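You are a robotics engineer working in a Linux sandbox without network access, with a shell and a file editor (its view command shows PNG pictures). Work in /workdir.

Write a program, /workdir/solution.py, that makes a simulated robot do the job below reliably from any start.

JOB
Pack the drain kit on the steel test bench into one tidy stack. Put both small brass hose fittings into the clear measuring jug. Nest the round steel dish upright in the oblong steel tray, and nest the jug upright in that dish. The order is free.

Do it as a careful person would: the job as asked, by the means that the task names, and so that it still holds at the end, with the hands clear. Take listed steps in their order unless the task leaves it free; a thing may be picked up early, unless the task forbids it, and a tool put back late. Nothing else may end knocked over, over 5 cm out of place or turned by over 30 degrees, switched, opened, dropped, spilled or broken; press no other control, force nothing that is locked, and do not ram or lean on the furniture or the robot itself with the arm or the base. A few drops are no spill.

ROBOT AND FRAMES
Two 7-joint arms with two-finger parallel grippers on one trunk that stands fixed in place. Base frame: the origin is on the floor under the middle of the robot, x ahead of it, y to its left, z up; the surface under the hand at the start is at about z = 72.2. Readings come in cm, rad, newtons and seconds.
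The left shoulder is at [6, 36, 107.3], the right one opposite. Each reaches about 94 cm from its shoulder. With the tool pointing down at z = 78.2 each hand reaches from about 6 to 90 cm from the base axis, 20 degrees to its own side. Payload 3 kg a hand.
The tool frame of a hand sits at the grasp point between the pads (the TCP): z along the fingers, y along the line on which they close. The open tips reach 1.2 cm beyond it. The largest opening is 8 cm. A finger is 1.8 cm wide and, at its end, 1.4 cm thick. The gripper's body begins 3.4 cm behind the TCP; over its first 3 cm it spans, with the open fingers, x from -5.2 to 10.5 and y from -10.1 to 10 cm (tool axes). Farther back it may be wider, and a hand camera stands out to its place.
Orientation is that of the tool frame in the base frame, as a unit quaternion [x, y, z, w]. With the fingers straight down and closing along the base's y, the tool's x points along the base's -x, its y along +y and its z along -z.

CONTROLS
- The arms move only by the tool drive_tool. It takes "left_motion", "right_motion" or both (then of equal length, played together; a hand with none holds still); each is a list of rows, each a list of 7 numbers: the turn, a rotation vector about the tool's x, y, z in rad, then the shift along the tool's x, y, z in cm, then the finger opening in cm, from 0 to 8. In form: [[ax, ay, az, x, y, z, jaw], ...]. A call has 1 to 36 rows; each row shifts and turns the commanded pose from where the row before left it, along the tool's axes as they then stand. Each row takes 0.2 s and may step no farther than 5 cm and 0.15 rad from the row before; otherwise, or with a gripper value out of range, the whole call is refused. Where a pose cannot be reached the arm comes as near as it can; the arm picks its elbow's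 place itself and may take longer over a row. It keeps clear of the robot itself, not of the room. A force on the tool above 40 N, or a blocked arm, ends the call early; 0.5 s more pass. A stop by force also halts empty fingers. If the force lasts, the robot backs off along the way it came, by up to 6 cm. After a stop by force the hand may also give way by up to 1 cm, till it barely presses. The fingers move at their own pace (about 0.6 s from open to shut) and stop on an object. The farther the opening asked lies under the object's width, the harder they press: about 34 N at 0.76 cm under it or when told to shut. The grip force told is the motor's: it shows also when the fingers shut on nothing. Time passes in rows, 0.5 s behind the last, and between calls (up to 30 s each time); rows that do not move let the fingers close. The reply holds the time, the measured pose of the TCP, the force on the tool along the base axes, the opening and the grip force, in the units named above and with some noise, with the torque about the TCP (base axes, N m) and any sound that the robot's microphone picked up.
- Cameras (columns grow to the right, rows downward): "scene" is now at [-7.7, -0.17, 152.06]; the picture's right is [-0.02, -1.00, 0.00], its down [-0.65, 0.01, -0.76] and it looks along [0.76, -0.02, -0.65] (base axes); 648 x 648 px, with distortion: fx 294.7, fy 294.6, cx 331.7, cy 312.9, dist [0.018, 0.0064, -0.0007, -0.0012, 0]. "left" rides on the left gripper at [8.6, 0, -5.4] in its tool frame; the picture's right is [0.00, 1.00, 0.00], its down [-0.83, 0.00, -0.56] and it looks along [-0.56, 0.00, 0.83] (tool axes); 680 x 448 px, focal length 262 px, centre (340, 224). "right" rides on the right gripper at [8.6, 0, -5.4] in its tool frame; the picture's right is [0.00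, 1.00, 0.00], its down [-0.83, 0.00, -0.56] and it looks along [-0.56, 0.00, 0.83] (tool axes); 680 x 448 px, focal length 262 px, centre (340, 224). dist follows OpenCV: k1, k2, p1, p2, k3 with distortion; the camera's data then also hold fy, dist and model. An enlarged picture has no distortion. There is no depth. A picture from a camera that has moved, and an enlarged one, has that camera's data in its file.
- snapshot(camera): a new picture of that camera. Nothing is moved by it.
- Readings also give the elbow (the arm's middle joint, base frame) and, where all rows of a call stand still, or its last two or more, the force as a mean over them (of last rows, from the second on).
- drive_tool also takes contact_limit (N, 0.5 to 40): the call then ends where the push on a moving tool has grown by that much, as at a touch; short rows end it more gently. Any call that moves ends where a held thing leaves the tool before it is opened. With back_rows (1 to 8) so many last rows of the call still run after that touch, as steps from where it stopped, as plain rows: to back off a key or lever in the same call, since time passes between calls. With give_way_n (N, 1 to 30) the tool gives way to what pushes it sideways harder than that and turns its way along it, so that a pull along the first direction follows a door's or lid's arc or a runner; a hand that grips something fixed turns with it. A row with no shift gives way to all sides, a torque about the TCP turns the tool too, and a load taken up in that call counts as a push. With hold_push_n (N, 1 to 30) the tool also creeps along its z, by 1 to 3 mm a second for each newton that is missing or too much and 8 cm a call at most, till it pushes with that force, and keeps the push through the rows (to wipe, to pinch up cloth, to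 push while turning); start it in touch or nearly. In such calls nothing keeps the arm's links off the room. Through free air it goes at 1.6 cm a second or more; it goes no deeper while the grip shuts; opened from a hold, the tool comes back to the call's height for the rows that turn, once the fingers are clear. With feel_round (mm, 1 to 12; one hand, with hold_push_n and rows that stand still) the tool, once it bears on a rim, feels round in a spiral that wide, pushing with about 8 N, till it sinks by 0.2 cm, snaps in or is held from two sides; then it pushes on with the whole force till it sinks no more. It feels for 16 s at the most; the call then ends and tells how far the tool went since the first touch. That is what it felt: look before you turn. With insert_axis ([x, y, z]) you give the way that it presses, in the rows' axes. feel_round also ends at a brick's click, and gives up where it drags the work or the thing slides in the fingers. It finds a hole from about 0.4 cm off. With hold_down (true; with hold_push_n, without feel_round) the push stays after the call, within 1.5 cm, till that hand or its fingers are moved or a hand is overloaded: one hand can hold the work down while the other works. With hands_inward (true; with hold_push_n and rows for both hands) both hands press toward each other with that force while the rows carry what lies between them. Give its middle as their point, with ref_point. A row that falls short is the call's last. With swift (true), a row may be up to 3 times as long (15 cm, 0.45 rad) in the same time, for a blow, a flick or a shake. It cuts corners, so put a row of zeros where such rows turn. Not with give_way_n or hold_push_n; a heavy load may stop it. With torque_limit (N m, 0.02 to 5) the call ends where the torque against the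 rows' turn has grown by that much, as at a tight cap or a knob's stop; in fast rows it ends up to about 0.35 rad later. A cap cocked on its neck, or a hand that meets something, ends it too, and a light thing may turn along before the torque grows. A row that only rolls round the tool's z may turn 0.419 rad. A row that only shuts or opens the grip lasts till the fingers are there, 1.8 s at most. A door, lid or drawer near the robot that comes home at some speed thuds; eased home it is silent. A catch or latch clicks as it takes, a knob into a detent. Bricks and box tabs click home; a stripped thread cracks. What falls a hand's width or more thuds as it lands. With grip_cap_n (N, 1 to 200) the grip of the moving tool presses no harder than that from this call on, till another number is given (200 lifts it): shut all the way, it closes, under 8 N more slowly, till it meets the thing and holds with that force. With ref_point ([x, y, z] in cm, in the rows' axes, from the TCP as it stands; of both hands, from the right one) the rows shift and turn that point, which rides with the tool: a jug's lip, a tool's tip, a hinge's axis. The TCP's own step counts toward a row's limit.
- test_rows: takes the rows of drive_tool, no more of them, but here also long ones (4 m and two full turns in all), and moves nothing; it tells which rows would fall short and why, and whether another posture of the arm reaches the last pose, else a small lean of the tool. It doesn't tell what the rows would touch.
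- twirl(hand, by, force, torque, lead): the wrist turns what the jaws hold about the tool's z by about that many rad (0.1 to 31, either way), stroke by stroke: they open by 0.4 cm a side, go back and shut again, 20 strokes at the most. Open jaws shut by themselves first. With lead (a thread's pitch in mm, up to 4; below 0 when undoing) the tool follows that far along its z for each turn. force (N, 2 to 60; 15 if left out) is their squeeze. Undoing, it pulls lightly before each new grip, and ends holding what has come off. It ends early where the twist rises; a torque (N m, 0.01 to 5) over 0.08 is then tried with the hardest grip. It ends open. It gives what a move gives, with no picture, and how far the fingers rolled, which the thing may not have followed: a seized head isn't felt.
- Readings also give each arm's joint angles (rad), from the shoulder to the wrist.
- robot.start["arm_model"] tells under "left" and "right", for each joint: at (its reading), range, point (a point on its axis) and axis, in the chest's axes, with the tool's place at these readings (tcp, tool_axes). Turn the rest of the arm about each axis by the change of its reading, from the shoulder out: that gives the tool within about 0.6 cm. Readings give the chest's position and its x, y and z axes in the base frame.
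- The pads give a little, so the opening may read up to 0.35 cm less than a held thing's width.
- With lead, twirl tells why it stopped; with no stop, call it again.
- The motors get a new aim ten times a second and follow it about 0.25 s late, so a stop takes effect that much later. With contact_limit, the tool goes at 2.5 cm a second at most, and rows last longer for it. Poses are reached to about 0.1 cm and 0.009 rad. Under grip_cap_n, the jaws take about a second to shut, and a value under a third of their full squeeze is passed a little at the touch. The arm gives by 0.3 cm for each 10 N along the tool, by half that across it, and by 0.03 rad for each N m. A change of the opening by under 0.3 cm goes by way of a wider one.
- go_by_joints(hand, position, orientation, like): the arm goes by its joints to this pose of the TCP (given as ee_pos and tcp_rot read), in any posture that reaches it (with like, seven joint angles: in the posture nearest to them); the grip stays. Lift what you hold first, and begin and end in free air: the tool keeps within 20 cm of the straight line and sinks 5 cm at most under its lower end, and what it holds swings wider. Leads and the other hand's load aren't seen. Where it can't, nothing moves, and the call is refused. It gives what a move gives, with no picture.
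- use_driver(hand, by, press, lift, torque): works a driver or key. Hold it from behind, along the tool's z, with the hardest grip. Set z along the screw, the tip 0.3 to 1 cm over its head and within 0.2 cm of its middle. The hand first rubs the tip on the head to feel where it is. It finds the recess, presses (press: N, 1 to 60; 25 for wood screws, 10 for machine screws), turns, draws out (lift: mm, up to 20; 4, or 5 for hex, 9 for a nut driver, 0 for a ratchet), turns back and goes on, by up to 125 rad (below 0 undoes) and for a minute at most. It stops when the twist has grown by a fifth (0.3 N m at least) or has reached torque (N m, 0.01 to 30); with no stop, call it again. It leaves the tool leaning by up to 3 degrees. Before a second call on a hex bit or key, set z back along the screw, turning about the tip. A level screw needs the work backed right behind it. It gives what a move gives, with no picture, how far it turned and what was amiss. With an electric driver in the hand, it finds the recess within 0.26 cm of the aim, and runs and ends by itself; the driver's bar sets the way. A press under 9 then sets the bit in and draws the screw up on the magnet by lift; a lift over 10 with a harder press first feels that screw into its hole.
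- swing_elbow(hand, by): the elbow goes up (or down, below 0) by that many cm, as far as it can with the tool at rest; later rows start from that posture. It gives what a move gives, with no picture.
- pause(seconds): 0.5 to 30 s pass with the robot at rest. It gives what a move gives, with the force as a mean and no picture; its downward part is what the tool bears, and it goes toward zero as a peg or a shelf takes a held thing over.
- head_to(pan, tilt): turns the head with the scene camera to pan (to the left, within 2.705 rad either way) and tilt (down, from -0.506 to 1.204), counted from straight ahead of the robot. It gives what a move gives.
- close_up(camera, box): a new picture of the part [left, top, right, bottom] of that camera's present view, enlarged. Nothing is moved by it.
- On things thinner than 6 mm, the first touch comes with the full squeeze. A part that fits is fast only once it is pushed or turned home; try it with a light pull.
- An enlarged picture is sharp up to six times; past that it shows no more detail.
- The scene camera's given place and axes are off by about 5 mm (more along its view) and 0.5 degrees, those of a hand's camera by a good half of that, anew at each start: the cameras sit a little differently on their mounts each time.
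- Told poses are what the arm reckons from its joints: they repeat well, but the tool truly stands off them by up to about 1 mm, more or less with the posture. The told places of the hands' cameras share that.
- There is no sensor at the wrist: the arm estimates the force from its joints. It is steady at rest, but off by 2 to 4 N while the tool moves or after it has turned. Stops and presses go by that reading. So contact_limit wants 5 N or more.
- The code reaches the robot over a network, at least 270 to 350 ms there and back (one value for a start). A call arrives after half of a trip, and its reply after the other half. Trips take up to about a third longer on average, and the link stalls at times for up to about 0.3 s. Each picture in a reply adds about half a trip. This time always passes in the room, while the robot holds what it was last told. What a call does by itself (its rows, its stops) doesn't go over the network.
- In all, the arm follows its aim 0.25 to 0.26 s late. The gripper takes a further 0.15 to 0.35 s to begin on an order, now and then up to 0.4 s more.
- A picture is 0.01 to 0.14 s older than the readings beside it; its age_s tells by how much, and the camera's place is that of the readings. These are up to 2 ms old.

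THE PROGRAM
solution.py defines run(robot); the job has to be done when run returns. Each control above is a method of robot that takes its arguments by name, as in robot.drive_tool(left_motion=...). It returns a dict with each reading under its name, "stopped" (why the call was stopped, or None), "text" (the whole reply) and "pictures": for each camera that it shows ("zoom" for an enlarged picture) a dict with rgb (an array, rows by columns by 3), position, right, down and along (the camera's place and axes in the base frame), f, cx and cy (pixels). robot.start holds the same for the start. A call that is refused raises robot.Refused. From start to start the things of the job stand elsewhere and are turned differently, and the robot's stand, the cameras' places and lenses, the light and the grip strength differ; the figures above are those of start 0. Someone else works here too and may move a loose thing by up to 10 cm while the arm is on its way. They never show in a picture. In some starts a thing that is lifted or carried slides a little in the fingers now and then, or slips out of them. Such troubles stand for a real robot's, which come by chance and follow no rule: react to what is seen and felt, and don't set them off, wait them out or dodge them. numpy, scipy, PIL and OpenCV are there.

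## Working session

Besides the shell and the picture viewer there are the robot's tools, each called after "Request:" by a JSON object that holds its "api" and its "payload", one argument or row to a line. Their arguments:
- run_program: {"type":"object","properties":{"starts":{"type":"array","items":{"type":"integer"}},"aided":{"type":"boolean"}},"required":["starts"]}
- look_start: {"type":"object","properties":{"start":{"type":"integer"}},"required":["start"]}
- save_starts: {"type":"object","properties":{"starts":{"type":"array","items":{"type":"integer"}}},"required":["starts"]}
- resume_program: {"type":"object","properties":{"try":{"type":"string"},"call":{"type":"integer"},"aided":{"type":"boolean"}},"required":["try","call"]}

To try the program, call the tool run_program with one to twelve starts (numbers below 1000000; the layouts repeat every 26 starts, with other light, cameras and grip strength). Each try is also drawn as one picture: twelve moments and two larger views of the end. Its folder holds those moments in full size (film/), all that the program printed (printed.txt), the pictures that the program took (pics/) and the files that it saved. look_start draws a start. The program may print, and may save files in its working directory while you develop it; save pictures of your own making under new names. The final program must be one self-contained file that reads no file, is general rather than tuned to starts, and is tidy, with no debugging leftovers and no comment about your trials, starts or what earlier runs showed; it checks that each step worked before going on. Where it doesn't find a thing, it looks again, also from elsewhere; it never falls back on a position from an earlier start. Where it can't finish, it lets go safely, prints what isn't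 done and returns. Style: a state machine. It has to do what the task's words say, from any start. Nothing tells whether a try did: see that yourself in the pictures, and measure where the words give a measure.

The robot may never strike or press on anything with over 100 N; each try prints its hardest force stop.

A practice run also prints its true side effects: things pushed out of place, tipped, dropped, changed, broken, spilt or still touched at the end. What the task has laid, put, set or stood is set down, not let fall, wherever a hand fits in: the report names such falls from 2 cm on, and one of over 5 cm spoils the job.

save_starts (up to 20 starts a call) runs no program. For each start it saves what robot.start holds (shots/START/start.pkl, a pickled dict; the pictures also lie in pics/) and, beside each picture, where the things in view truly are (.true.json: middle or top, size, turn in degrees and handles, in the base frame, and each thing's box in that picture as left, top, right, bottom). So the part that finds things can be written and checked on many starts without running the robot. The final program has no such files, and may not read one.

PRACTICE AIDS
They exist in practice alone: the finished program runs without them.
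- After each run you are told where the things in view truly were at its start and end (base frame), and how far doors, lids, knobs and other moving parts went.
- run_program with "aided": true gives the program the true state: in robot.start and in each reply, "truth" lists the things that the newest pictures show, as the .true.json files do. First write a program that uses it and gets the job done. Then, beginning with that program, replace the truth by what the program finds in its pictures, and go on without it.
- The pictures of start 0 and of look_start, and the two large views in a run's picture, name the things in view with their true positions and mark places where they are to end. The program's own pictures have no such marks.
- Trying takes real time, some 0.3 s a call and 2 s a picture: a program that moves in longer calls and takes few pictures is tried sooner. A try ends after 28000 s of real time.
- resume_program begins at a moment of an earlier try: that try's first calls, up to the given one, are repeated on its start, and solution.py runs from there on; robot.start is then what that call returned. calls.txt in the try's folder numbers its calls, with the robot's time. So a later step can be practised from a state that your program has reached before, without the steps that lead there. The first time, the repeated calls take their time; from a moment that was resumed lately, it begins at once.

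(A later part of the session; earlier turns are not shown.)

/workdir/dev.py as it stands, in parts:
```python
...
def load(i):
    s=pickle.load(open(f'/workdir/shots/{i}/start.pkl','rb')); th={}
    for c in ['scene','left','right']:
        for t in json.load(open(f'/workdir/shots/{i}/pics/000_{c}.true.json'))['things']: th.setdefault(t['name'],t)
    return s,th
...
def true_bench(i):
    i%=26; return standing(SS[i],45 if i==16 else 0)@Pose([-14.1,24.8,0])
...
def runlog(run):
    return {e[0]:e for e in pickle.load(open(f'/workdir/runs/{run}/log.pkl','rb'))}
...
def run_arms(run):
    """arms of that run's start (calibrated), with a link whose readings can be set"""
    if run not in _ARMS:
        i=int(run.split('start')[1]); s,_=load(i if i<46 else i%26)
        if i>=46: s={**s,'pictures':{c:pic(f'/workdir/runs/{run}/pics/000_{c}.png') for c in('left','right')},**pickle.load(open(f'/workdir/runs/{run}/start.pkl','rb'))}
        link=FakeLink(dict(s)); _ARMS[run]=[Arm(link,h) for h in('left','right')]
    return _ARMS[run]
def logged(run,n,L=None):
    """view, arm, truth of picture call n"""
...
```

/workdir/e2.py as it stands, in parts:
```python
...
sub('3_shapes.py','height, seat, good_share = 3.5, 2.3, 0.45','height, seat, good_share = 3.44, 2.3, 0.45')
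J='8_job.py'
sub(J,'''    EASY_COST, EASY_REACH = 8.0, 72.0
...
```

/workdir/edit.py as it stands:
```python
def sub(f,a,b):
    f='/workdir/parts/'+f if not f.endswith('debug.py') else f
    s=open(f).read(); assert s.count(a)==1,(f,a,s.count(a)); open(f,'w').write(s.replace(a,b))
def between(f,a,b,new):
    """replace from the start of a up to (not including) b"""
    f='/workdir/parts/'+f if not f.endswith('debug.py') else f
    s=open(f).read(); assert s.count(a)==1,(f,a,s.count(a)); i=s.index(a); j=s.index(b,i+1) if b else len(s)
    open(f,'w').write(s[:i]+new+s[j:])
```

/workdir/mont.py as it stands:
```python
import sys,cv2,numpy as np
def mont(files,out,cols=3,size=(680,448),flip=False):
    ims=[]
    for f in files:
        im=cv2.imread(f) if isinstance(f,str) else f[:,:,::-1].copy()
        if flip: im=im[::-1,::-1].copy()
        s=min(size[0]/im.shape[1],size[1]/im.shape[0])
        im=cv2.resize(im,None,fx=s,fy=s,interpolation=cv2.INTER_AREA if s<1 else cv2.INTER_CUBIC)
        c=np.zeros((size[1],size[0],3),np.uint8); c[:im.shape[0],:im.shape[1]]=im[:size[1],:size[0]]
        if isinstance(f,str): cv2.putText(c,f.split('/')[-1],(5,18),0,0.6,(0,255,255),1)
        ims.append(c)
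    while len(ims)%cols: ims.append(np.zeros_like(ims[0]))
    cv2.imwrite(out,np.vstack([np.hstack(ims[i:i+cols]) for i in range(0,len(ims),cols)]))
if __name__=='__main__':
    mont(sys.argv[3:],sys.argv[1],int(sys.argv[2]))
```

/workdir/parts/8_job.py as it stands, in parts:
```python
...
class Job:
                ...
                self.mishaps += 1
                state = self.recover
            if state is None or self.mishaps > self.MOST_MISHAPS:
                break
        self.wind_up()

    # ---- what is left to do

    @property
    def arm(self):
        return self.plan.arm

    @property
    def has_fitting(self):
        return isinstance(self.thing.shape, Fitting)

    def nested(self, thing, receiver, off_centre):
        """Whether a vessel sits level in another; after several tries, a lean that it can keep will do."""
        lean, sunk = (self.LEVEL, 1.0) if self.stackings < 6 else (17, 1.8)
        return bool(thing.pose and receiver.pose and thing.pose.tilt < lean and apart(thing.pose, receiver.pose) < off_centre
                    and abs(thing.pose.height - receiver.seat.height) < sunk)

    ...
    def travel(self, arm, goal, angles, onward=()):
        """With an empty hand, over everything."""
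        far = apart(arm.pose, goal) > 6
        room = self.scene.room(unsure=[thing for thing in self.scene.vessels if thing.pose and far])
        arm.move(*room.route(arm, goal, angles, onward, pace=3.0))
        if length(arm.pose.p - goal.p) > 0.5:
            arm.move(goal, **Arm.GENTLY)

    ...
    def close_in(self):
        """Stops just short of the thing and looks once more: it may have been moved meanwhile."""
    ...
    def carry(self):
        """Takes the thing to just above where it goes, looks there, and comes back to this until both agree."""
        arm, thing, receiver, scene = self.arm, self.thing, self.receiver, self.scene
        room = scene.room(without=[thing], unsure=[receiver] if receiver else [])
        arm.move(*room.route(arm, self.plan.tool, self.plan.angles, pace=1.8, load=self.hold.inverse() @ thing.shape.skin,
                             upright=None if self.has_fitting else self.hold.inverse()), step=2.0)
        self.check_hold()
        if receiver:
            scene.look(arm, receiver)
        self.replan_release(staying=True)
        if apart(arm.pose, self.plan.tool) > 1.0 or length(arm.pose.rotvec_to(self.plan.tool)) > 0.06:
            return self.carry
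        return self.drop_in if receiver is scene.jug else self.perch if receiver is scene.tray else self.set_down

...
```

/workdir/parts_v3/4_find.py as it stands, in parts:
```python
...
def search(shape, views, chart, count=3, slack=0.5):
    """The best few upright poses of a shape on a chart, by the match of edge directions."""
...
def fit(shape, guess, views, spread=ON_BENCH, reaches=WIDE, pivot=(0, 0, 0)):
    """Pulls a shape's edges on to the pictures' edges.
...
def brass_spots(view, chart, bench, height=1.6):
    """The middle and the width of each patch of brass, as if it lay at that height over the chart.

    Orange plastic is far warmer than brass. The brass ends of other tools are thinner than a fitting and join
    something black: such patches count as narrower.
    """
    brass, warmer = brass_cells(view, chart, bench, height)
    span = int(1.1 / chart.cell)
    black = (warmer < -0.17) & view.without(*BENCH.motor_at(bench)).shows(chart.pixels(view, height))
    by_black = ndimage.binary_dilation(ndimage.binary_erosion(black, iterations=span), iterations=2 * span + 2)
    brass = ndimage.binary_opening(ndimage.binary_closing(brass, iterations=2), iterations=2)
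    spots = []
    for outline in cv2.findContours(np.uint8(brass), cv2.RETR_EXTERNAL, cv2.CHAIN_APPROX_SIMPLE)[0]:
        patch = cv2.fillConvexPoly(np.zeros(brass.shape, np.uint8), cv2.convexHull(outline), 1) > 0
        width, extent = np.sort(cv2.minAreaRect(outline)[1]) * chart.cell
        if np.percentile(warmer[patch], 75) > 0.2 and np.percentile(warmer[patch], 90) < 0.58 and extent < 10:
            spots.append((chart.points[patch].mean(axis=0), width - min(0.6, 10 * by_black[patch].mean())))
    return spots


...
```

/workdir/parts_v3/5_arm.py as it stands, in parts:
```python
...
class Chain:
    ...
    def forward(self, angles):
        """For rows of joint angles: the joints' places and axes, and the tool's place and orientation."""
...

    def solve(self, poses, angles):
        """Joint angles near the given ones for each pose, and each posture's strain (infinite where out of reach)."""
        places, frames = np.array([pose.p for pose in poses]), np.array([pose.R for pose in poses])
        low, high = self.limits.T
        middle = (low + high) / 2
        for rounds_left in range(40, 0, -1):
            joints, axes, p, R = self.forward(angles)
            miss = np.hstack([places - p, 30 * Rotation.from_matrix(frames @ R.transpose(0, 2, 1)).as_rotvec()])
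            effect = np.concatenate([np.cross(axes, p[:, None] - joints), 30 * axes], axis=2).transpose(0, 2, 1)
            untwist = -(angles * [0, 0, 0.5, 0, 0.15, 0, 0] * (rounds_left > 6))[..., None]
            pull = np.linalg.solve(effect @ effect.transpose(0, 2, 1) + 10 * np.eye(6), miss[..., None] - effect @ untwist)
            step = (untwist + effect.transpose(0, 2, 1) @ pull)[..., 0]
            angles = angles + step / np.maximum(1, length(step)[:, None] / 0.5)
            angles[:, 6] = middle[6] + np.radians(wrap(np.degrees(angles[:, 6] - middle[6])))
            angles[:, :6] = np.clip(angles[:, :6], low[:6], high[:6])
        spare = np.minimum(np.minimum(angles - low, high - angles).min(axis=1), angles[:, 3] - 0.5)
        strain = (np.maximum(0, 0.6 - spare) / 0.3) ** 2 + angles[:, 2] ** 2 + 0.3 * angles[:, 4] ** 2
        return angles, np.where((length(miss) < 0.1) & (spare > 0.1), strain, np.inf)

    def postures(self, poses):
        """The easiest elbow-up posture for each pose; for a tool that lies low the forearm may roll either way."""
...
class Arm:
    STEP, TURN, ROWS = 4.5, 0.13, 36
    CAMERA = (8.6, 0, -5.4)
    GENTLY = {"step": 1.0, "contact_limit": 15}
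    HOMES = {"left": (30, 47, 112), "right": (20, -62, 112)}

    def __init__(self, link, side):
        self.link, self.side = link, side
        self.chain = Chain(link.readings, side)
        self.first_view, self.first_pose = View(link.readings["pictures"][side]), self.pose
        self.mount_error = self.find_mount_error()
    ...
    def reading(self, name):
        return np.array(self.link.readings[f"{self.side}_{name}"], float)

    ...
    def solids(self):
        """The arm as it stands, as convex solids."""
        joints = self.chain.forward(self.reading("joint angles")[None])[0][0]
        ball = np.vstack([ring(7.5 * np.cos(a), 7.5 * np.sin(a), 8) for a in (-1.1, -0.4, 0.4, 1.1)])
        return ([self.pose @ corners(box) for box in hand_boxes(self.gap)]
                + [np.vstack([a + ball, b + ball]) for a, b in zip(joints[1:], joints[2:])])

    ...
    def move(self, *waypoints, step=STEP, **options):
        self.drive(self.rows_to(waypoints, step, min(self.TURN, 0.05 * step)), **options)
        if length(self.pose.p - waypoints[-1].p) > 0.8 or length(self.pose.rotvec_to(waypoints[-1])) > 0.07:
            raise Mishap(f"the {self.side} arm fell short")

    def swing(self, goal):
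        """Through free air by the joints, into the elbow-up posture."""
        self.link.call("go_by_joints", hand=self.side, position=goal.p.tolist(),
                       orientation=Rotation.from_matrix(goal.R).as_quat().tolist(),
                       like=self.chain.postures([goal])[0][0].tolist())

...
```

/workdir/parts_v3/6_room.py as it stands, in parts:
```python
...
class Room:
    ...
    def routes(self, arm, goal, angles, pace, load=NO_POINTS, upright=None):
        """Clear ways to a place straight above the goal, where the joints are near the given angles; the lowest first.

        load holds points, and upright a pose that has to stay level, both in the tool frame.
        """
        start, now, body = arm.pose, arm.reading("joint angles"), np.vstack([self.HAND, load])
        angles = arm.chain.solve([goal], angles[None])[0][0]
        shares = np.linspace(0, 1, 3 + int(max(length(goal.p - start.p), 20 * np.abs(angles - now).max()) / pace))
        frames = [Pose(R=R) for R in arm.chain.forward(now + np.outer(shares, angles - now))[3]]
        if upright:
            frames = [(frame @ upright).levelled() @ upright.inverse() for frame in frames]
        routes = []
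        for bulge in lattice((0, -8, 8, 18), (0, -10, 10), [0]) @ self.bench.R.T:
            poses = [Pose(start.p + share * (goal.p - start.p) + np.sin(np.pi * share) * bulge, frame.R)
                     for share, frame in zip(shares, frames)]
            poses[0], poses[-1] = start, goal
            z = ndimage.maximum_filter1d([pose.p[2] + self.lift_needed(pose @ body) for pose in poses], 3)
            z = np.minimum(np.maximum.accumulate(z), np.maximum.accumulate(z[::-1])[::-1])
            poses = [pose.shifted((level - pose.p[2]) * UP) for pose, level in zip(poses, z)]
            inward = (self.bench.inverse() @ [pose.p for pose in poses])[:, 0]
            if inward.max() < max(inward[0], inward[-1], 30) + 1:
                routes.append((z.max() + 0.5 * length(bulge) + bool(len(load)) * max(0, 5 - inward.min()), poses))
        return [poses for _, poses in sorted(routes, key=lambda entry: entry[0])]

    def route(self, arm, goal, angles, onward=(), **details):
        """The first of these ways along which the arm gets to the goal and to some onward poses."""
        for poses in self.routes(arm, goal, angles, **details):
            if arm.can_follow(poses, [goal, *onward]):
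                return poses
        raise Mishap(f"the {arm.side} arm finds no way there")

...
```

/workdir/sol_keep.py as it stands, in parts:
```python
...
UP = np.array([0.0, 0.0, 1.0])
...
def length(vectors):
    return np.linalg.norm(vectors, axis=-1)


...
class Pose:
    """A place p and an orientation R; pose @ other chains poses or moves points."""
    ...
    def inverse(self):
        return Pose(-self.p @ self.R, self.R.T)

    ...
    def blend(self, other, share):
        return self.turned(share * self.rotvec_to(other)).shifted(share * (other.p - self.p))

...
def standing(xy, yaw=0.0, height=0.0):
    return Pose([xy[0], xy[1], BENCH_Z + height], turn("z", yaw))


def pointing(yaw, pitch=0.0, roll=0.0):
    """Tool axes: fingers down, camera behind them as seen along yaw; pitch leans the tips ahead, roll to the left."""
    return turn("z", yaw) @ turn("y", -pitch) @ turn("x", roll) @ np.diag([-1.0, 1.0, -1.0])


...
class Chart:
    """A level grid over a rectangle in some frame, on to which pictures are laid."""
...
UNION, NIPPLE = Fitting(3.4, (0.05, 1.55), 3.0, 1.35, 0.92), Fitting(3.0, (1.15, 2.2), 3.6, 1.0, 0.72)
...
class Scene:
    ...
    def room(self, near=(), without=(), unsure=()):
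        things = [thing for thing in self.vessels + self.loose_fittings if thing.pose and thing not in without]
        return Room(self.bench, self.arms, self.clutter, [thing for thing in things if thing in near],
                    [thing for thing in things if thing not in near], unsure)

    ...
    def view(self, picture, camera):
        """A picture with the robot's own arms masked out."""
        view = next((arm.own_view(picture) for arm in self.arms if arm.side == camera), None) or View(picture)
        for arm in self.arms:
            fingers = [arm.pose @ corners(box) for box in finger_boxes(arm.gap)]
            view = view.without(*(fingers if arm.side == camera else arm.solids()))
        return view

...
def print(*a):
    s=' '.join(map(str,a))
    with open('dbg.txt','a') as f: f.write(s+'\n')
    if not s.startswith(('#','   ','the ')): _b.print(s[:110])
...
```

View /workdir/v/a.png

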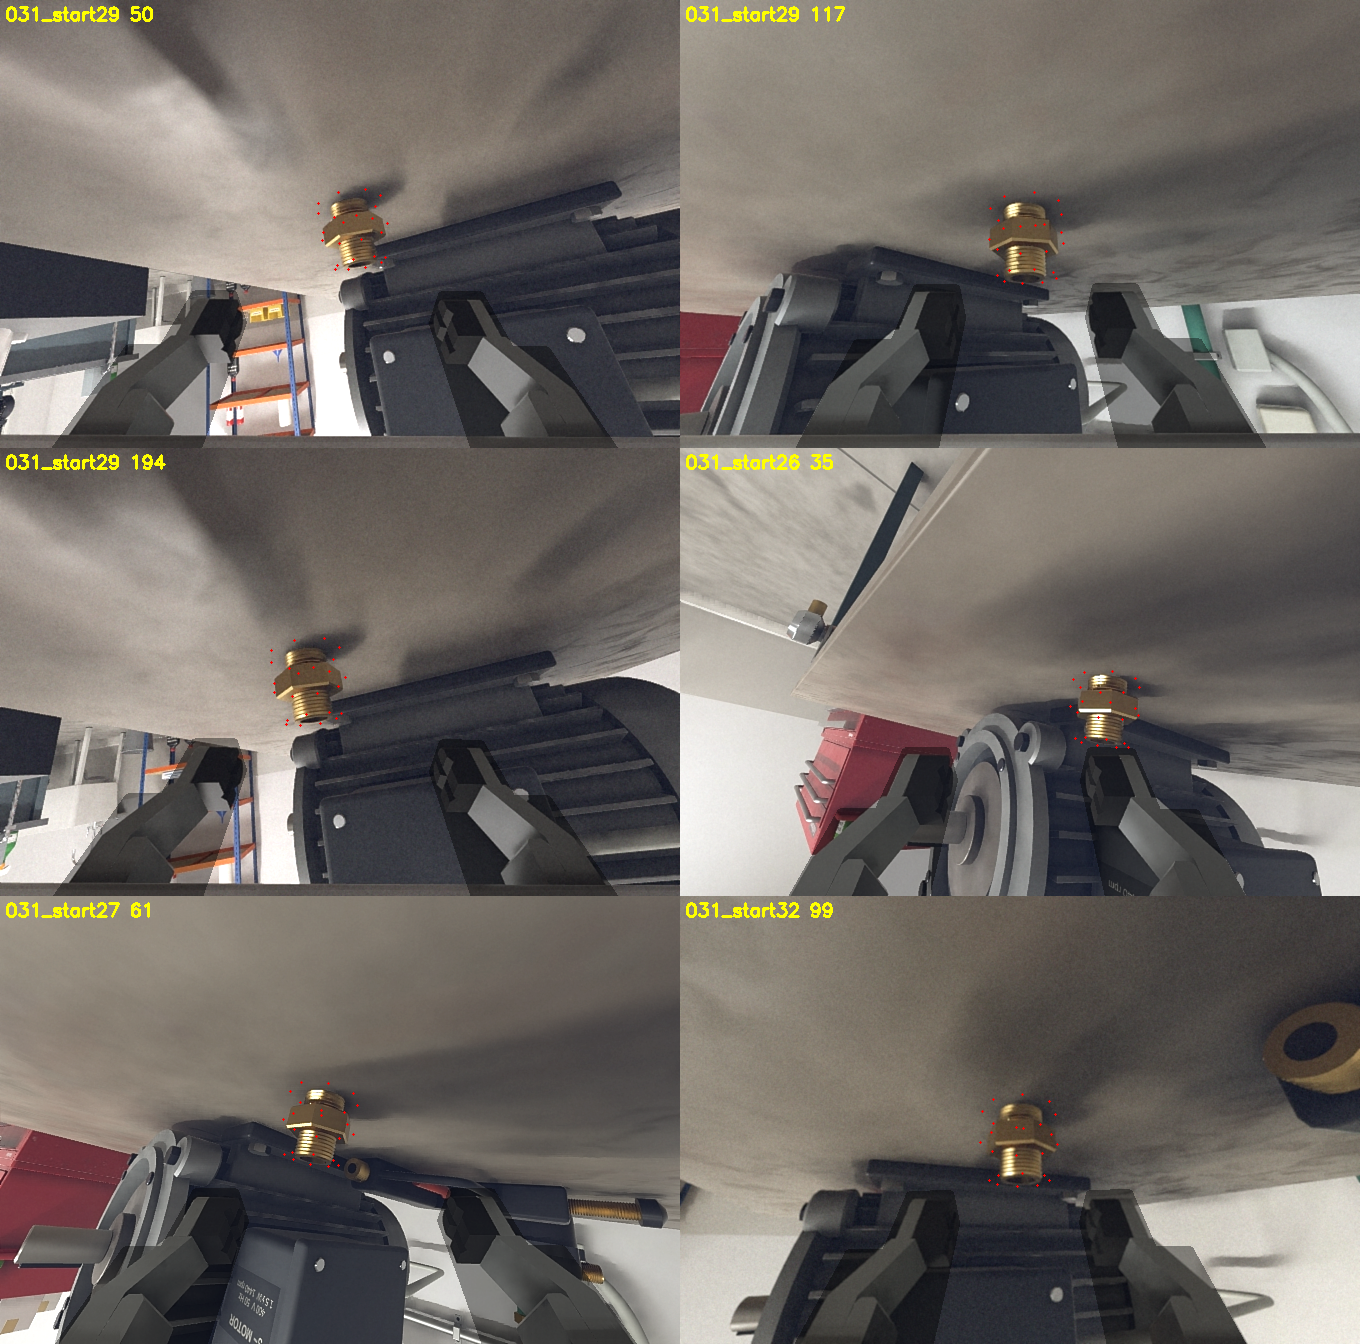

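```bash
cd /workdir && cat > t53.py <<'E'
from dev import *
import os
for run in sorted(os.listdir('runs')):
    if run<'030' or run>='032': continue
    L=runlog(run); i=int(run.split('start')[1]); tb=true_bench(i); s,_=load(i)
    o=[]
    for side in('left','right'):
        Q=np.array([e[3][side+'_joint angles'] for e in L.values()]); E=tb.inverse()@np.array([e[3][side+'_elbow'] for e in L.values()]); N=list(L)
        k=np.abs(Q[:,2]).argmax()
        o.append(f"{side} start {np.array(s[side+'_joint angles'])[:3]} max j3 #{N[k]} {Q[k]} elbow y {E[:,1].max():.0f} z {E[:,2].min():.0f}")
    print(run,*o,sep='\n   ')
E
python t53.py; head -30 runs/031_start29/calls.txt | cut -c1-200; python - <<'E'
import pickle,numpy as np
s=pickle.load(open('/workdir/shots/0/start.pkl','rb')); print(s['arm_model']['left'])
E
```

```text
030_start12
   left start [ 0.04 -0.15  0.06] max j3 #83 [-0.51  1.05  0.86  1.26 -0.45  0.99 -2.66] elbow y 69 z 39
   right start [ 0.36 -0.05  0.08] max j3 #48 [-0.48 -0.96 -0.46  2.66 -0.38  1.4  -0.69] elbow y -4 z 57
030_start13
   left start [ 0.05 -0.39  0.08] max j3 #206 [-0.8  -0.21  0.78  2.4   0.18  0.82 -1.59] elbow y 73 z 48
   right start [ 0.25 -0.09  0.09] max j3 #54 [-2.74  1.61  2.36  2.56 -0.89  2.01 -0.04] elbow y 9 z 40
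030_start14
   left start [-0.07 -0.27 -0.02] max j3 #48 [ 0.3   0.78  0.58  1.25 -0.42  1.23 -0.64] elbow y 65 z 44
   right start [-0.57 -0.41 -0.01] max j3 #34 [-0.56 -0.95 -0.41  2.67 -0.33  1.39 -0.74] elbow y 1 z 44
030_start15
   left start [ 0.1  -0.43  0.14] max j3 #69 [ 0.63  0.57 -0.41  1.86  0.46  0.45  1.23] elbow y 66 z 46
   right start [ 0.3  -0.21  0.12] max j3 #34 [-0.44 -1.   -0.48  2.66 -0.41  1.44 -0.66] elbow y 9 z 56
030_start17
   left start [ 0.02 -0.3   0.01] max j3 #98 [-0.65  0.69  1.    1.57 -0.6   1.14 -1.17] elbow y 74 z 48
   right start [0.32 0.29 0.1 ] max j3 #52 [-0.44 -0.98 -0.48  2.66 -0.4   1.43 -0.67] elbow y 14 z 46
030_start18
   left start [ 0.15 -0.04  0.09] max j3 #48 [ 0.32  0.66  0.46  1.41 -0.3   1.14 -1.1 ] elbow y 72 z 45
   right start [ 0.09 -0.18  0.08] max j3 #53 [-0.56 -0.94 -0.41  2.67 -0.33  1.39 -0.74] elbow y 6 z 59
030_start19
   left start [ 0.16 -0.27  0.14] max j3 #74 [ 0.2   1.03  1.01  1.06 -0.86  1.49 -2.03] elbow y 83 z 44
   right start [0.27 0.11 0.08] max j3 #47 [-0.06  0.38  0.6   1.86 -0.26  0.97 -0.98] elbow y 16 z 46
030_start20
   left start [ 0.08 -0.43  0.11] max j3 #74 [-0.04  0.74  0.9   1.52 -0.58  1.11 -1.94] elbow y 70 z 47
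   right start [ 0.2  -0.31  0.15] max j3 #34 [-0.53 -0.95 -0.43  2.67 -0.35  1.4  -0.72] elbow y 6 z 51
030_start21
   left start [ 0.05 -0.43  0.05] max j3 #84 [ 0.28  0.23  0.5   2.05 -0.22  0.84 -0.7 ] elbow y 62 z 51
   right start [0.42 0.08 0.07] max j3 #46 [-0.54 -0.94 -0.42  2.67 -0.34  1.38 -0.74] elbow y -4 z 60
030_start22
   left start [ 0.09 -0.51  0.13] max j3 #121 [-0.19  1.03  0.88  1.13 -0.83  1.32 -2.67] elbow y 71 z 47
   right start [ 0.3  -0.03  0.08] max j3 #47 [-0.62  0.58  0.79  2.04 -0.83  0.69  1.23] elbow y 9 z 51
030_start25
   left start [ 0.06 -0.47  0.06] max j3 #76 [-0.01  0.73  0.83  1.46 -0.51  1.24 -0.85] elbow y 62 z 49
   right start [ 0.42 -0.09  0.09] max j3 #37 [-2.2  -0.83  2.4   1.93  0.83  0.74  0.78] elbow y 7 z 39
031_start13
   left start [ 0.05 -0.39  0.08] max j3 #75 [ 0.44  0.51  0.42  1.64 -0.31  1.01 -0.44] elbow y 68 z 48
   right start [ 0.25 -0.09  0.09] max j3 #54 [-2.73  1.63  2.36  2.57 -0.9   2.02 -0.03] elbow y 9 z 39
031_start26
   left start [ 0.06 -0.09  0.07] max j3 #131 [ 0.18  0.43  0.35  1.72 -0.18  1.1  -1.69] elbow y 74 z 50
   right start [ 0.17 -0.34  0.15] max j3 #151 [ 0.05  0.75  0.91  1.5  -0.61  1.19 -0.47] elbow y 18 z 45
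031_start27
   left start [0.39 0.03 0.1 ] max j3 #125 [ 0.4  -1.21 -0.56  2.7  -0.53  1.59  0.17] elbow y 85 z 40
   right start [ 0.04 -0.11 -0.02] max j3 #58 [ 1.    0.58 -0.99  2.46 -0.49 -0.17  1.25] elbow y 14 z 49
031_start28
   left start [ 0.01 -0.07 -0.01] max j3 #88 [-0.59  0.99  0.84  1.45 -0.7   0.67 -2.22] elbow y 61 z 38
   right start [0.21 0.22 0.09] max j3 #70 [-0.58 -0.93 -0.39  2.67 -0.32  1.37 -0.76] elbow y -6 z 57
031_start29
   left start [ 0.07 -0.48  0.07] max j3 #234 [ 0.4   0.36  0.63  1.89 -0.2   1.03 -1.  ] elbow y 79 z 43
   right start [0.27 0.26 0.08] max j3 #166 [ 0.04  0.81  0.79  1.62 -0.79  1.13 -0.64] elbow y 21 z 42
031_start30
   left start [0.24 0.11 0.11] max j3 #125 [ 0.07  0.81  0.41  1.19 -0.05  0.84 -0.82] elbow y 64 z 39
   right start [ 0.1  -0.23  0.1 ] max j3 #80 [-0.33 -1.03 -0.55  2.64 -0.47  1.47 -0.58] elbow y 8 z 53
031_start31
   left start [-0.05 -0.22 -0.02] max j3 #70 [ 0.99  0.15 -0.57  2.51 -0.24  0.2  -0.91] elbow y 58 z 53
   right start [0.3  0.1  0.09] max j3 #53 [-0.31 -1.05 -0.57  2.65 -0.49  1.47 -0.57] elbow y -4 z 49
031_start32
   left start [ 0.07 -0.02  0.  ] max j3 #168 [-0.54  0.63  0.77  1.95 -0.68  0.47 -1.45] elbow y 77 z 49
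   right start [0.13 0.   0.09] max j3 #171 [-2.82  1.53  2.36  2.57 -0.86  1.93 -0.11] elbow y 14 z 42
031_start33
   left start [ 0.15 -0.28  0.09] max j3 #29 [ 0.48  0.62  0.35  1.43 -0.22  1.12 -0.71] elbow y 68 z 49
   right start [0.18 0.08 0.09] max j3 #55 [-0.52 -0.95 -0.43  2.66 -0.35  1.4  -0.72] elbow y 9 z 60
031_start34
   left start [ 0.37 -0.1   0.09] max j3 #71 [ 0.31 -1.14 -0.52  2.7  -0.47  1.54  0.09] elbow y 82 z 46
   right start [ 0.02 -0.32  0.08] max j3 #75 [-0.68 -0.1   1.02  2.38  0.12  0.82 -0.91] elbow y 14 z 43
031_start35
   left start [ 0.03 -0.06  0.  ] max j3 #65 [ 0.16  0.72 -0.27  1.75  0.35  0.93 -1.35] elbow y 60 z 44
   right start [0.21 0.15 0.08] max j3 #37 [-2.4  -0.52  2.57  2.45  0.71  0.19  0.32] elbow y 7 z 39
031_start36
   left start [0.1  0.09 0.05] max j3 #107 [-0.33  0.94  0.96  1.07 -0.68  1.38 -2.39] elbow y 65 z 43
   right start [ 0.16 -0.06  0.09] max j3 #54 [ 0.07  0.27  0.38  1.97 -0.12  0.93 -0.65] elbow y 5 z 47
1 3.9 s go_by_joints
2 7.1 s go_by_joints
3 10.2 s go_by_joints
4 12.9 s go_by_joints
5 13.2 s snapshot
6 13.8 s snapshot
7 16.3 s close_up
8 18.7 s close_up
9 21.7 s close_up
10 40.0 s go_by_joints
11 40.3 s test_rows
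12 45.8 s drive_tool
13 47.5 s drive_tool
14 47.9 s snapshot
15 48.5 s close_up
16 56.2 s drive_tool
17 56.5 s snapshot
18 57.2 s close_up
19 62.2 s drive_tool
20 62.6 s test_rows
21 64.0 s drive_tool
22 64.3 s snapshot
23 65.0 s close_up
24 66.7 s test_rows
25 68.4 s drive_tool
26 68.8 s snapshot
27 69.4 s close_up
28 75.4 s drive_tool
29 75.7 s snapshot
30 76.3 s close_up
{'at': [0.13875, -0.33772, 0.13352, 2.38045, 0.04957, 1.09729, 0.24243], 'range': [[-2.86234, 2.86234], [-1.72788, 1.72788], [-2.86234, 2.86234], [0.10472, 3.03687], [-2.86234, 2.86234], [-0.57596, 3.12414], [-3.64774, 2.07694]], 'point': [[6.0, 36.0, 0.0], [6.0, 36.0, 0.0], [-4.37, 37.45, 29.82], [3.12, 35.29, 32.52], [39.84, 25.8, 22.32], [39.84, 25.8, 22.32], [48.37, 23.69, 11.61]], 'axis': [[0.0, 0.0, -1.0], [0.1383, 0.9904, 0.0], [0.3281, -0.0458, -0.9435], [0.2616, 0.9642, 0.0441], [-0.8636, 0.2134, 0.4567], [0.2399, 0.9708, 0.0], [0.0007, -0.0002, 1.0]], 'slides': [False, False, False, False, False, False, False], 'tcp': [48.37, 23.69, 1.61], 'tool_axes': [[-1.0, -0.0002, 0.0007], [-0.0002, 1.0, 0.0002], [-0.0007, 0.0002, -1.0]]}
```

```bash
cd /workdir && cat > solution.py <<'E'
import numpy as np
def run(robot):
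    r=dict(robot.start)
    def show(tag,r,h='left'): print(tag,r['t'],r[h+'_ee_pos'],r[h+'_joint angles'],r[h+'_elbow'],r.get('stopped'),[l for l in r.get('text','').split('\n') if 'elbow' in l and '_elbow' not in l][:2])
    show('start',r)
    def sw(by,h='left'):
        try: show(f'swing {by}',robot.swing_elbow(hand=h,by=by),h)
        except robot.Refused as e: print('refused',e)
    sw(20); sw(20); sw(3); sw(-3); sw(30)
    show('right',r,'right'); sw(20,'right'); sw(-10,'right'); sw(30,'right')
E
```

```text
(no output)
```

Request:
{"api": "resume_program", "payload": {
  "try": "031_start29",
  "call": 119
}}

```text
start 29: the program ran to its end; ended at 301 s after 8 calls; force stops 0; side effects: none; picture: runs/033_start29/film.png
truly, at the start (base frame, cm): brass hose nipple middle [42.2, -37.0, 73.9], turned 112.0 degrees; jug top [33.7, -11.1, 72.6], turned -120.0 degrees; brass hose union middle [33.8, 7.3, 73.7], turned -125.0 degrees; steel parts dish middle [36.9, 34.5, 74.3], turned 110.0 degrees; drip tray top [58.7, 34.8, 72.6], turned 85.0 degrees; measuring jug middle [33.0, -12.4, 79.4], turned -120.0 degrees; parts dish top [36.9, 34.5, 73.6], turned 110.0 degrees; steel drip tray middle [58.7, 34.8, 73.9], turned 85.0 degrees; black filter housing middle [72.0, -1.5, 76.6], turned -90.0 degrees; run key of the drive middle [77.5, -58.4, 118.9], slid to -0.0 (shut 0.0, open 0.4)
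truly, at the end (base frame, cm): brass hose nipple middle [42.2, -37.0, 73.9], turned 112.0 degrees; jug top [33.7, -11.1, 72.6], turned -120.0 degrees; brass hose union middle [33.3, -11.6, 74.1], turned -176.0 degrees; drip tray top [58.7, 34.8, 72.6], turned 85.0 degrees; measuring jug middle [33.0, -12.4, 79.4], turned -120.0 degrees; motor shaft middle [37.8, -59.4, 83.5], turned to 0.0 degrees (shut 0.0, open 360.0); black spray gun middle [55.3, -6.8, 73.8], turned -80.0 degrees; orange multimeter middle [60.0, -73.6, 75.0], turned -74.0 degrees
truly, parts that move: run key of the drive slides from 0 (shut) to 4 (open) mm: -0 at the start, -0 to -0 on the way, -0 at the end; motor shaft turns from 0 (shut) to 360 (open) degrees: 0 at the start, 0 to 0 on the way, 0 at the end
start 287.9 [39.39, -35.58, 79.87] [1.442, 1.025, -0.367, 1.417, -0.175, 0.36, 0.96] [12.89, 5.71, 117.2] None []
swing 20 289.3 [39.41, -35.57, 79.86] [1.353, 1.002, -0.262, 1.405, -0.368, 0.38, 1.077] [14.79, 6.3, 117.61] None []
swing 20 290.6 [39.39, -35.59, 79.87] [1.353, 1.002, -0.26, 1.405, -0.368, 0.38, 1.075] [14.79, 6.3, 117.61] None []
swing 3 291.7 [39.39, -35.59, 79.87] [1.353, 1.002, -0.26, 1.405, -0.368, 0.38, 1.075] [14.79, 6.3, 117.61] None []
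swing -3 293.6 [39.35, -35.59, 79.86] [1.635, 1.115, -0.599, 1.41, 0.321, 0.374, 0.66] [8.62, 4.38, 115.1] None []
swing 30 295.4 [39.43, -35.57, 79.85] [1.381, 1.009, -0.295, 1.407, -0.304, 0.377, 1.038] [14.19, 6.1, 117.5] None []
right 287.9 [20.01, -62.01, 111.98] [-1.035, -0.859, -0.033, 2.679, -0.024, 1.321, -1.051] [-3.7, -20.21, 134.2] None []
swing 20 296.6 [20.0, -62.0, 111.99] [-1.035, -0.859, -0.033, 2.679, -0.024, 1.321, -1.051] [-3.7, -20.21, 134.2] None []
swing -10 299.0 [20.02, -62.04, 111.97] [-0.054, -1.21, -0.707, 2.621, -0.653, 1.616, -0.382] [-21.6, -39.9, 124.28] None []
swing 30 301.0 [20.03, -61.99, 111.98] [-0.799, -0.88, -0.222, 2.676, -0.173, 1.339, -0.901] [-8.69, -23.49, 133.6] None []
```

```bash
cd /workdir && cp -r parts parts_v4 && python - <<'E'
from edit import *
sub('5_arm.py','''    def solve(self, poses, angles):
        """Joint angles near the given ones for each pose, and each posture's strain (infinite where out of reach)."""
        places, frames = np.array([pose.p for pose in poses]), np.array([pose.R for pose in poses])
        low, high = self.limits.T
        middle = (low + high) / 2
        for rounds_left in range(40, 0, -1):
            joints, axes, p, R = self.forward(angles)
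            miss = np.hstack([places - p, 30 * Rotation.from_matrix(frames @ R.transpose(0, 2, 1)).as_rotvec()])
            effect = np.concatenate([np.cross(axes, p[:, None] - joints), 30 * axes], axis=2).transpose(0, 2, 1)
            untwist = -(angles * [0, 0, 0.5, 0, 0.15, 0, 0] * (rounds_left > 6))[..., None]
            pull = np.linalg.solve(effect @ effect.transpose(0, 2, 1) + 10 * np.eye(6), miss[..., None] - effect @ untwist)
            step = (untwist + effect.transpose(0, 2, 1) @ pull)[..., 0]
            angles = angles + step / np.maximum(1, length(step)[:, None] / 0.5)
''','''    def nearer(self, poses, angles, wish=np.zeros(7)):
        """Rows of joint angles, each one step nearer to its pose by about the change wished for; and what they missed by."""
        places, frames = np.array([pose.p for pose in poses]), np.array([pose.R for pose in poses])
        joints, axes, p, R = self.forward(angles)
        miss = np.hstack([places - p, 30 * Rotation.from_matrix(frames @ R.transpose(0, 2, 1)).as_rotvec()])
        effect = np.concatenate([np.cross(axes, p[:, None] - joints), 30 * axes], axis=2).transpose(0, 2, 1)
        pull = np.linalg.solve(effect @ effect.transpose(0, 2, 1) + 10 * np.eye(6), miss[..., None] - effect @ wish[..., None])
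        step = wish + (effect.transpose(0, 2, 1) @ pull)[..., 0]
        return angles + step / np.maximum(1, length(step)[:, None] / 0.5), miss

    def sways(self, angles, way):
        """How far the elbow strays to the side at each pose of a way, when the joints follow it by the least change."""
        rows = [angles[None]]
        for pose in way:
            rows.append(self.nearer([pose], self.nearer([pose], rows[-1])[0])[0])
        joints = self.forward(np.vstack(rows[1:]))[0] - self.shoulder
        aside = np.cross(joints[:, 5], UP)
        return np.abs((joints[:, 3] * aside).sum(axis=1)) / length(aside)

    def solve(self, poses, angles):
        """Joint angles near the given ones for each pose, and each posture's strain (infinite where out of reach)."""
        low, high = self.limits.T
        middle = (low + high) / 2
        for rounds_left in range(40, 0, -1):
            angles, miss = self.nearer(poses, angles, -angles * [0, 0, 0.5, 0, 0.15, 0, 0] * (rounds_left > 6))
''')
E
cat > t54.py <<'E'
from dev import *
arms=run_arms('031_start29'); 
for a,frm,to in [(0,(39,-35,90),None),(0,(50,0,95),None),(0,(35,0,98),None),(0,None,(35,-10,98)),(0,None,(55,30,90)),(1,(35,0,98),None),(1,(30,20,98),None),(1,None,(35,0,98)),(1,(50,10,98),None),(0,(35,-10,98),(55,35,90)),(0,(35,10,88),(40,40,90))]:
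  for yaw in(0,-90):
    arm=arms[a]; ch=arm.chain
    A=Pose(frm,pointing(yaw)) if frm else arm.home; B=Pose(to,pointing(yaw)) if to else arm.home
    q=ch.postures([A])[0][0]; n=int(length(A.p-B.p)/3)+3
    way=[A.blend(B,k/n) for k in range(n+1)]
    t=time.time(); s=ch.sways(q,way); print(arm.side,frm,to,yaw,np.round(s[::2]).astype(int),'%.2fs'%(time.time()-t))
E
python t54.py
```

```text
left (39, -35, 90) None 0 [ 0  0  0  0  0  0  0  1  2  3  5  9 13 17 22 25] 0.03s
left (39, -35, 90) None -90 [ 0  0  0  1  1  0  0  1  2  4  6  9 12 16 19 22] 0.03s
left (50, 0, 95) None 0 [ 0  0  0  1  1  3  5  8 12 16 20] 0.02s
left (50, 0, 95) None -90 [ 0  0  0  1  1  2  4  5  8 11 14] 0.02s
left (35, 0, 98) None 0 [ 0  0  1  2  5  8 12 16 20 23] 0.02s
left (35, 0, 98) None -90 [ 0  0  1  1  2  4  6  9 12 15] 0.02s
left None (35, -10, 98) 0 [ 0  5 10 14 17 18 18 17 16 13 10  9] 0.02s
left None (35, -10, 98) -90 [ 0  3  7 10 12 13 12 11  8  5  1  3] 0.02s
left None (55, 30, 90) 0 [0 3 4 4 4 3 1 1] 0.01s
left None (55, 30, 90) -90 [0 1 1 1 1 0 0 0] 0.01s
right (35, 0, 98) None 0 [ 0  0  1  2  5  8 14 21 26 30 31 31 30] 0.02s
right (35, 0, 98) None -90 [ 0  0  1  4  7 12 19 26 30 32 32 31 29] 0.02s
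right (30, 20, 98) None 0 [ 0  0  0  0  1  2  4  7 12 19 27 31 32 32 31 30] 0.04s
right (30, 20, 98) None -90 [ 0  0  0  0  1  2  5  9 15 23 30 32 32 29 27 25] 0.04s
right None (35, 0, 98) 0 [ 0  3  9 16 23 27 30 30 31 30 30 29 27] 0.04s
right None (35, 0, 98) -90 [ 0  5 11 20 27 31 32 32 32 31 30 29 28] 0.02s
right (50, 10, 98) None 0 [ 0  0  0  0  1  2  3  5  9 13 18 23 27 29 29] 0.04s
right (50, 10, 98) None -90 [ 0  0  0  0  1  2  3  6 11 16 22 27 30 31 31] 0.05s
left (35, -10, 98) (55, 35, 90) 0 [0 0 0 0 0 1 1 0 0 1] 0.03s
left (35, -10, 98) (55, 35, 90) -90 [0 0 0 0 0 1 1 0 0 1] 0.02s
left (35, 10, 88) (40, 40, 90) 0 [0 0 1 2 3 3 4] 0.02s
left (35, 10, 88) (40, 40, 90) -90 [0 0 1 2 3 4 4] 0.02s
```

```bash
cd /workdir && python - <<'E'
from edit import *
sub('5_arm.py','''    STEP, TURN, ROWS = 4.5, 0.13, 36
''','''    STEP, TURN, ROWS, SWAY = 4.5, 0.13, 36, 12.0
''')
sub('5_arm.py','''    @property
    def gap(self):''','''    @property
    def angles(self):
        return self.reading("joint angles")

    @property
    def gap(self):''')
sub('5_arm.py','''self.chain.forward(self.reading("joint angles")[None])''','''self.chain.forward(self.angles[None])''')
sub('6_room.py','''arm.pose, arm.reading("joint angles"), np''','''arm.pose, arm.angles, np''')
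sub('5_arm.py','''    def swing(self, goal):''','''    def glide(self, way, **options):
        """Along a long way. The elbow drifts to the side on it, so it is raised again before it strays far."""
        while way:
            strays = self.chain.sways(self.angles, way) > self.SWAY
            count = max(3, strays.argmax()) if strays.any() else len(way)
            self.move(*way[:count], **options)
            way = way[count:]
            if self.chain.sways(self.angles, [self.pose])[0] > self.SWAY / 2:
                self.link.call("swing_elbow", hand=self.side, by=30)

    def swing(self, goal):''')
sub('8_job.py','arm.move(*room.route(arm, goal, angles, onward, pace=3.0))','arm.glide(room.route(arm, goal, angles, onward, pace=3.0))')
sub('8_job.py','''        arm.move(*room.route(arm, self.plan.tool, self.plan.angles, pace=1.8, load=self.hold.inverse() @ thing.shape.skin,
                             upright=None if self.has_fitting else self.hold.inverse()), step=2.0)''',
'''        arm.glide(room.route(arm, self.plan.tool, self.plan.angles, pace=1.8, load=self.hold.inverse() @ thing.shape.skin,
                             upright=None if self.has_fitting else self.hold.inverse()), step=2.0)''')
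sub('4_find.py','''        if np.percentile(warmer[patch], 75) > 0.2 and np.percentile(warmer[patch], 90) < 0.58 and extent < 10:
            spots.append((chart.points[patch].mean(axis=0), width - min(0.6, 10 * by_black[patch].mean())))''',
'''        middle = np.average(chart.points[patch], axis=0, weights=length(chart.points[patch] + height * UP - view.eye) ** -3)
        sight = view.eye - middle - height * UP
        compact = extent * min(1.0, 1.4 * sight[2] / length(sight)) < 10
        if np.percentile(warmer[patch], 75) > 0.2 and np.percentile(warmer[patch], 90) < 0.58 and compact:
            spots.append((middle, width - min(0.6, 10 * by_black[patch].mean())))''')
E
cat > t55.py <<'E'
from dev import *
import os,re
class L2(FakeLink):
    def call(s,*a,**k): raise SystemExit
for run in sorted(os.listdir('runs')):
    if run<'029' or run>='032': continue
    L=runlog(run); i=int(run.split('start')[1]); tb=true_bench(i)
    txt=open(f'runs/{run}/dbg.txt').read()
    for m in re.finditer(r'#(\d+) t\d+ close_in[^\n]*\n(?:   #\d+ MOVED[^\n]*\n)?(   #\d+ fitting|close_in: no)',txt):
        n=min(k for k in L if k>int(m[1])); v,arm,th=logged(run,n,L)
        c=min((t for k,t in th.items() if k.startswith('brass')),key=lambda t:length(np.array(t['centre'])-arm.pose.p))
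        if v.eye[2]-72.2>9.5: continue
        chart=Chart(standing(c['centre']),(-15,-15),(15,15),0.12)
        sp=sorted(brass_spots(v,chart,tb),key=lambda e:length((e[0]-c['centre'])[:2]))
        if not sp: print(run,n,'NONE'); continue
        p,w=sp[0]; spot=standing(p); ch=Chart(spot,(-3.5,-3.5),(3.5,3.5),0.08)
        mt,sh=max(((fit(shape,g,[v],reaches=(0.3,0.2,0.12)),shape) for shape in(UNION,NIPPLE) for g in search(shape,[v],ch,2,0.15)),key=lambda e:e[0].score)
        s=c['centre']-v.eye; s/=length(s)
        def seen(e): e=e*[1,1,0]; return length(e-(e@s)*s)
        print(run,n,c['name'][11],'FAIL' if 'no' in m[2] else '    ','camz %.1f'%(v.eye[2]-72.2),'spot',(p-c['centre'])[:2],'%.2f w %.1f'%(seen(p-c['centre']),w),'fit','U' if sh is UNION else 'N',(mt.pose.p-c['centre'])[:2],'%.2f sc %.2f'%(seen(mt.pose.p-c['centre']),mt.score))
E
python t55.py
```

```text
031_start26 35 n FAIL camz 5.6 spot [ 0.55 -0.16] 0.20 w 3.2 fit U [ 2.74 -1.53] 0.78 sc 0.38
031_start27 61 n FAIL camz 6.0 spot [ 0.43 -0.42] 0.20 w 3.4 fit U [ 2.39 -1.69] 0.89 sc 0.37
031_start29 50 n FAIL camz 6.1 spot [ 0.78 -0.33] 0.81 w 5.2 fit N [-0.01 -0.42] 0.13 sc 0.50
031_start29 117 n FAIL camz 6.6 spot [ 0.39 -0.38] 0.25 w 3.8 fit U [ 2.12 -1.23] 0.92 sc 0.42
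031_start29 194 n FAIL camz 6.0 spot [-0.16 -1.24] 0.39 w 4.0 fit N [-0.02 -0.4 ] 0.13 sc 0.50
031_start32 99 n FAIL camz 6.2 spot [ 0.32 -0.46] 0.20 w 3.7 fit U [ 1.46 -2.17] 0.91 sc 0.38
031_start33 38 n      camz 8.1 spot [-0.22  0.48] 0.34 w 3.4 fit N [-0.22 -0.01] 0.22 sc 0.43
```

```bash
cd /workdir && cat > t56.py <<'E'
from dev import *
import os,re
R=[]
for run in sorted(os.listdir('runs')):
    if run<'028' or run>='032' or not os.path.exists(f'runs/{run}/dbg.txt'): continue
    try: L=runlog(run)
    except Exception: continue
    txt=open(f'runs/{run}/dbg.txt').read()
    for m in re.finditer(r'#(\d+) fitting (\w) sh ([\d.]+) seen [\d.]+ \[([^\]]*)\] (\w+) err \[([^\]]*)\] dyaw (\S+) tilt (\S+)',txt):
        n=int(m[1]); 
        if n not in L: continue
        eye=np.array(list(L[n][4].values())[0]['position']); p=np.r_[list(map(float,m[4].split())),73.8]; s=eye-p
        R.append((s[2]/length(s),run,n,m[2],m[5],float(m[3]),length(np.array(list(map(float,m[6].split())))),m[7],m[8]))
R.sort()
for r in R[:32]: print('%.2f %s %d %s %s sh %.2f err %.2f dyaw %s tilt %s'%r)
print(len(R)); 
for r in sorted(R,key=lambda r:-r[6])[:8]: print('%.2f %s %d %s %s sh %.2f err %.2f dyaw %s tilt %s'%r)
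E
python t56.py
```

```text
0.50 031_start33 39 N nipple sh 0.59 err 0.22 dyaw 0 tilt 0
0.53 031_start27 59 N nipple sh 0.54 err 0.14 dyaw 1 tilt 0
0.54 031_start26 98 N nipple sh 0.38 err 0.48 dyaw -0 tilt 180
0.54 031_start26 78 N nipple sh 0.38 err 0.40 dyaw -0 tilt 180
0.54 031_start26 88 N nipple sh 0.38 err 0.42 dyaw -0 tilt 180
0.57 028_start3 34 N nipple sh 0.71 err 0.19 dyaw -0 tilt 0
0.58 031_start29 192 N nipple sh 0.70 err 0.33 dyaw -0 tilt 0
0.58 031_start29 48 N nipple sh 0.69 err 0.31 dyaw -0 tilt 0
0.58 031_start28 19 U union sh 0.66 err 0.22 dyaw 1 tilt 0
0.59 031_start26 33 N nipple sh 0.63 err 0.14 dyaw 0 tilt 0
0.60 031_start29 115 N nipple sh 0.62 err 0.17 dyaw -1 tilt 0
0.61 031_start26 93 N nipple sh 0.51 err 0.30 dyaw -0 tilt 180
0.61 031_start26 83 N nipple sh 0.51 err 0.30 dyaw -0 tilt 180
0.61 030_start22 18 U union sh 0.62 err 0.09 dyaw -1 tilt 0
0.63 031_start35 38 N nipple sh 0.62 err 0.07 dyaw 1 tilt 0
0.64 031_start36 44 N nipple sh 0.55 err 0.12 dyaw -1 tilt 0
0.64 030_start22 74 N nipple sh 0.62 err 0.11 dyaw -1 tilt 0
0.64 031_start13 38 N nipple sh 0.59 err 0.06 dyaw -0 tilt 0
0.64 030_start13 38 N nipple sh 0.60 err 0.05 dyaw -0 tilt 0
0.64 029_start24 36 N nipple sh 0.52 err 0.10 dyaw -0 tilt 0
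0.65 030_start19 36 N nipple sh 0.57 err 0.05 dyaw 1 tilt 0
0.65 029_start24 18 U union sh 0.72 err 0.21 dyaw 0 tilt 0
0.70 028_start6 59 N nipple sh 0.47 err 0.67 dyaw 0 tilt 0
0.72 031_start32 97 N nipple sh 0.48 err 0.33 dyaw 0 tilt 0
0.73 031_start33 36 N nipple sh 0.56 err 0.23 dyaw 0 tilt 0
0.74 030_start12 18 N nipple sh 0.55 err 0.12 dyaw -0 tilt 0
0.74 030_start21 18 N nipple sh 0.63 err 0.10 dyaw 0 tilt 0
0.75 031_start26 141 N nipple sh 0.41 err 0.47 dyaw 0 tilt 180
0.76 030_start22 51 N nipple sh 0.58 err 0.12 dyaw -1 tilt 0
0.76 030_start15 18 N nipple sh 0.50 err 0.20 dyaw 0 tilt 0
0.76 031_start34 44 U union sh 0.59 err 0.07 dyaw -0 tilt 0
0.76 031_start34 19 U union sh 0.47 err 0.09 dyaw -1 tilt 0
162
0.91 028_start5 15 U union sh 0.58 err 0.75 dyaw -1 tilt 0
0.70 028_start6 59 N nipple sh 0.47 err 0.67 dyaw 0 tilt 0
0.91 028_start6 15 U union sh 0.53 err 0.61 dyaw 1 tilt 0
0.90 028_start6 79 N nipple sh 0.53 err 0.61 dyaw 0 tilt 0
0.93 028_start6 38 U union sh 0.55 err 0.61 dyaw -0 tilt 0
0.93 028_start23 15 U union sh 0.58 err 0.53 dyaw 0 tilt 0
0.91 028_start11 16 U union sh 0.51 err 0.51 dyaw 0 tilt 0
0.92 028_start2 15 U union sh 0.51 err 0.49 dyaw -1 tilt 0
```

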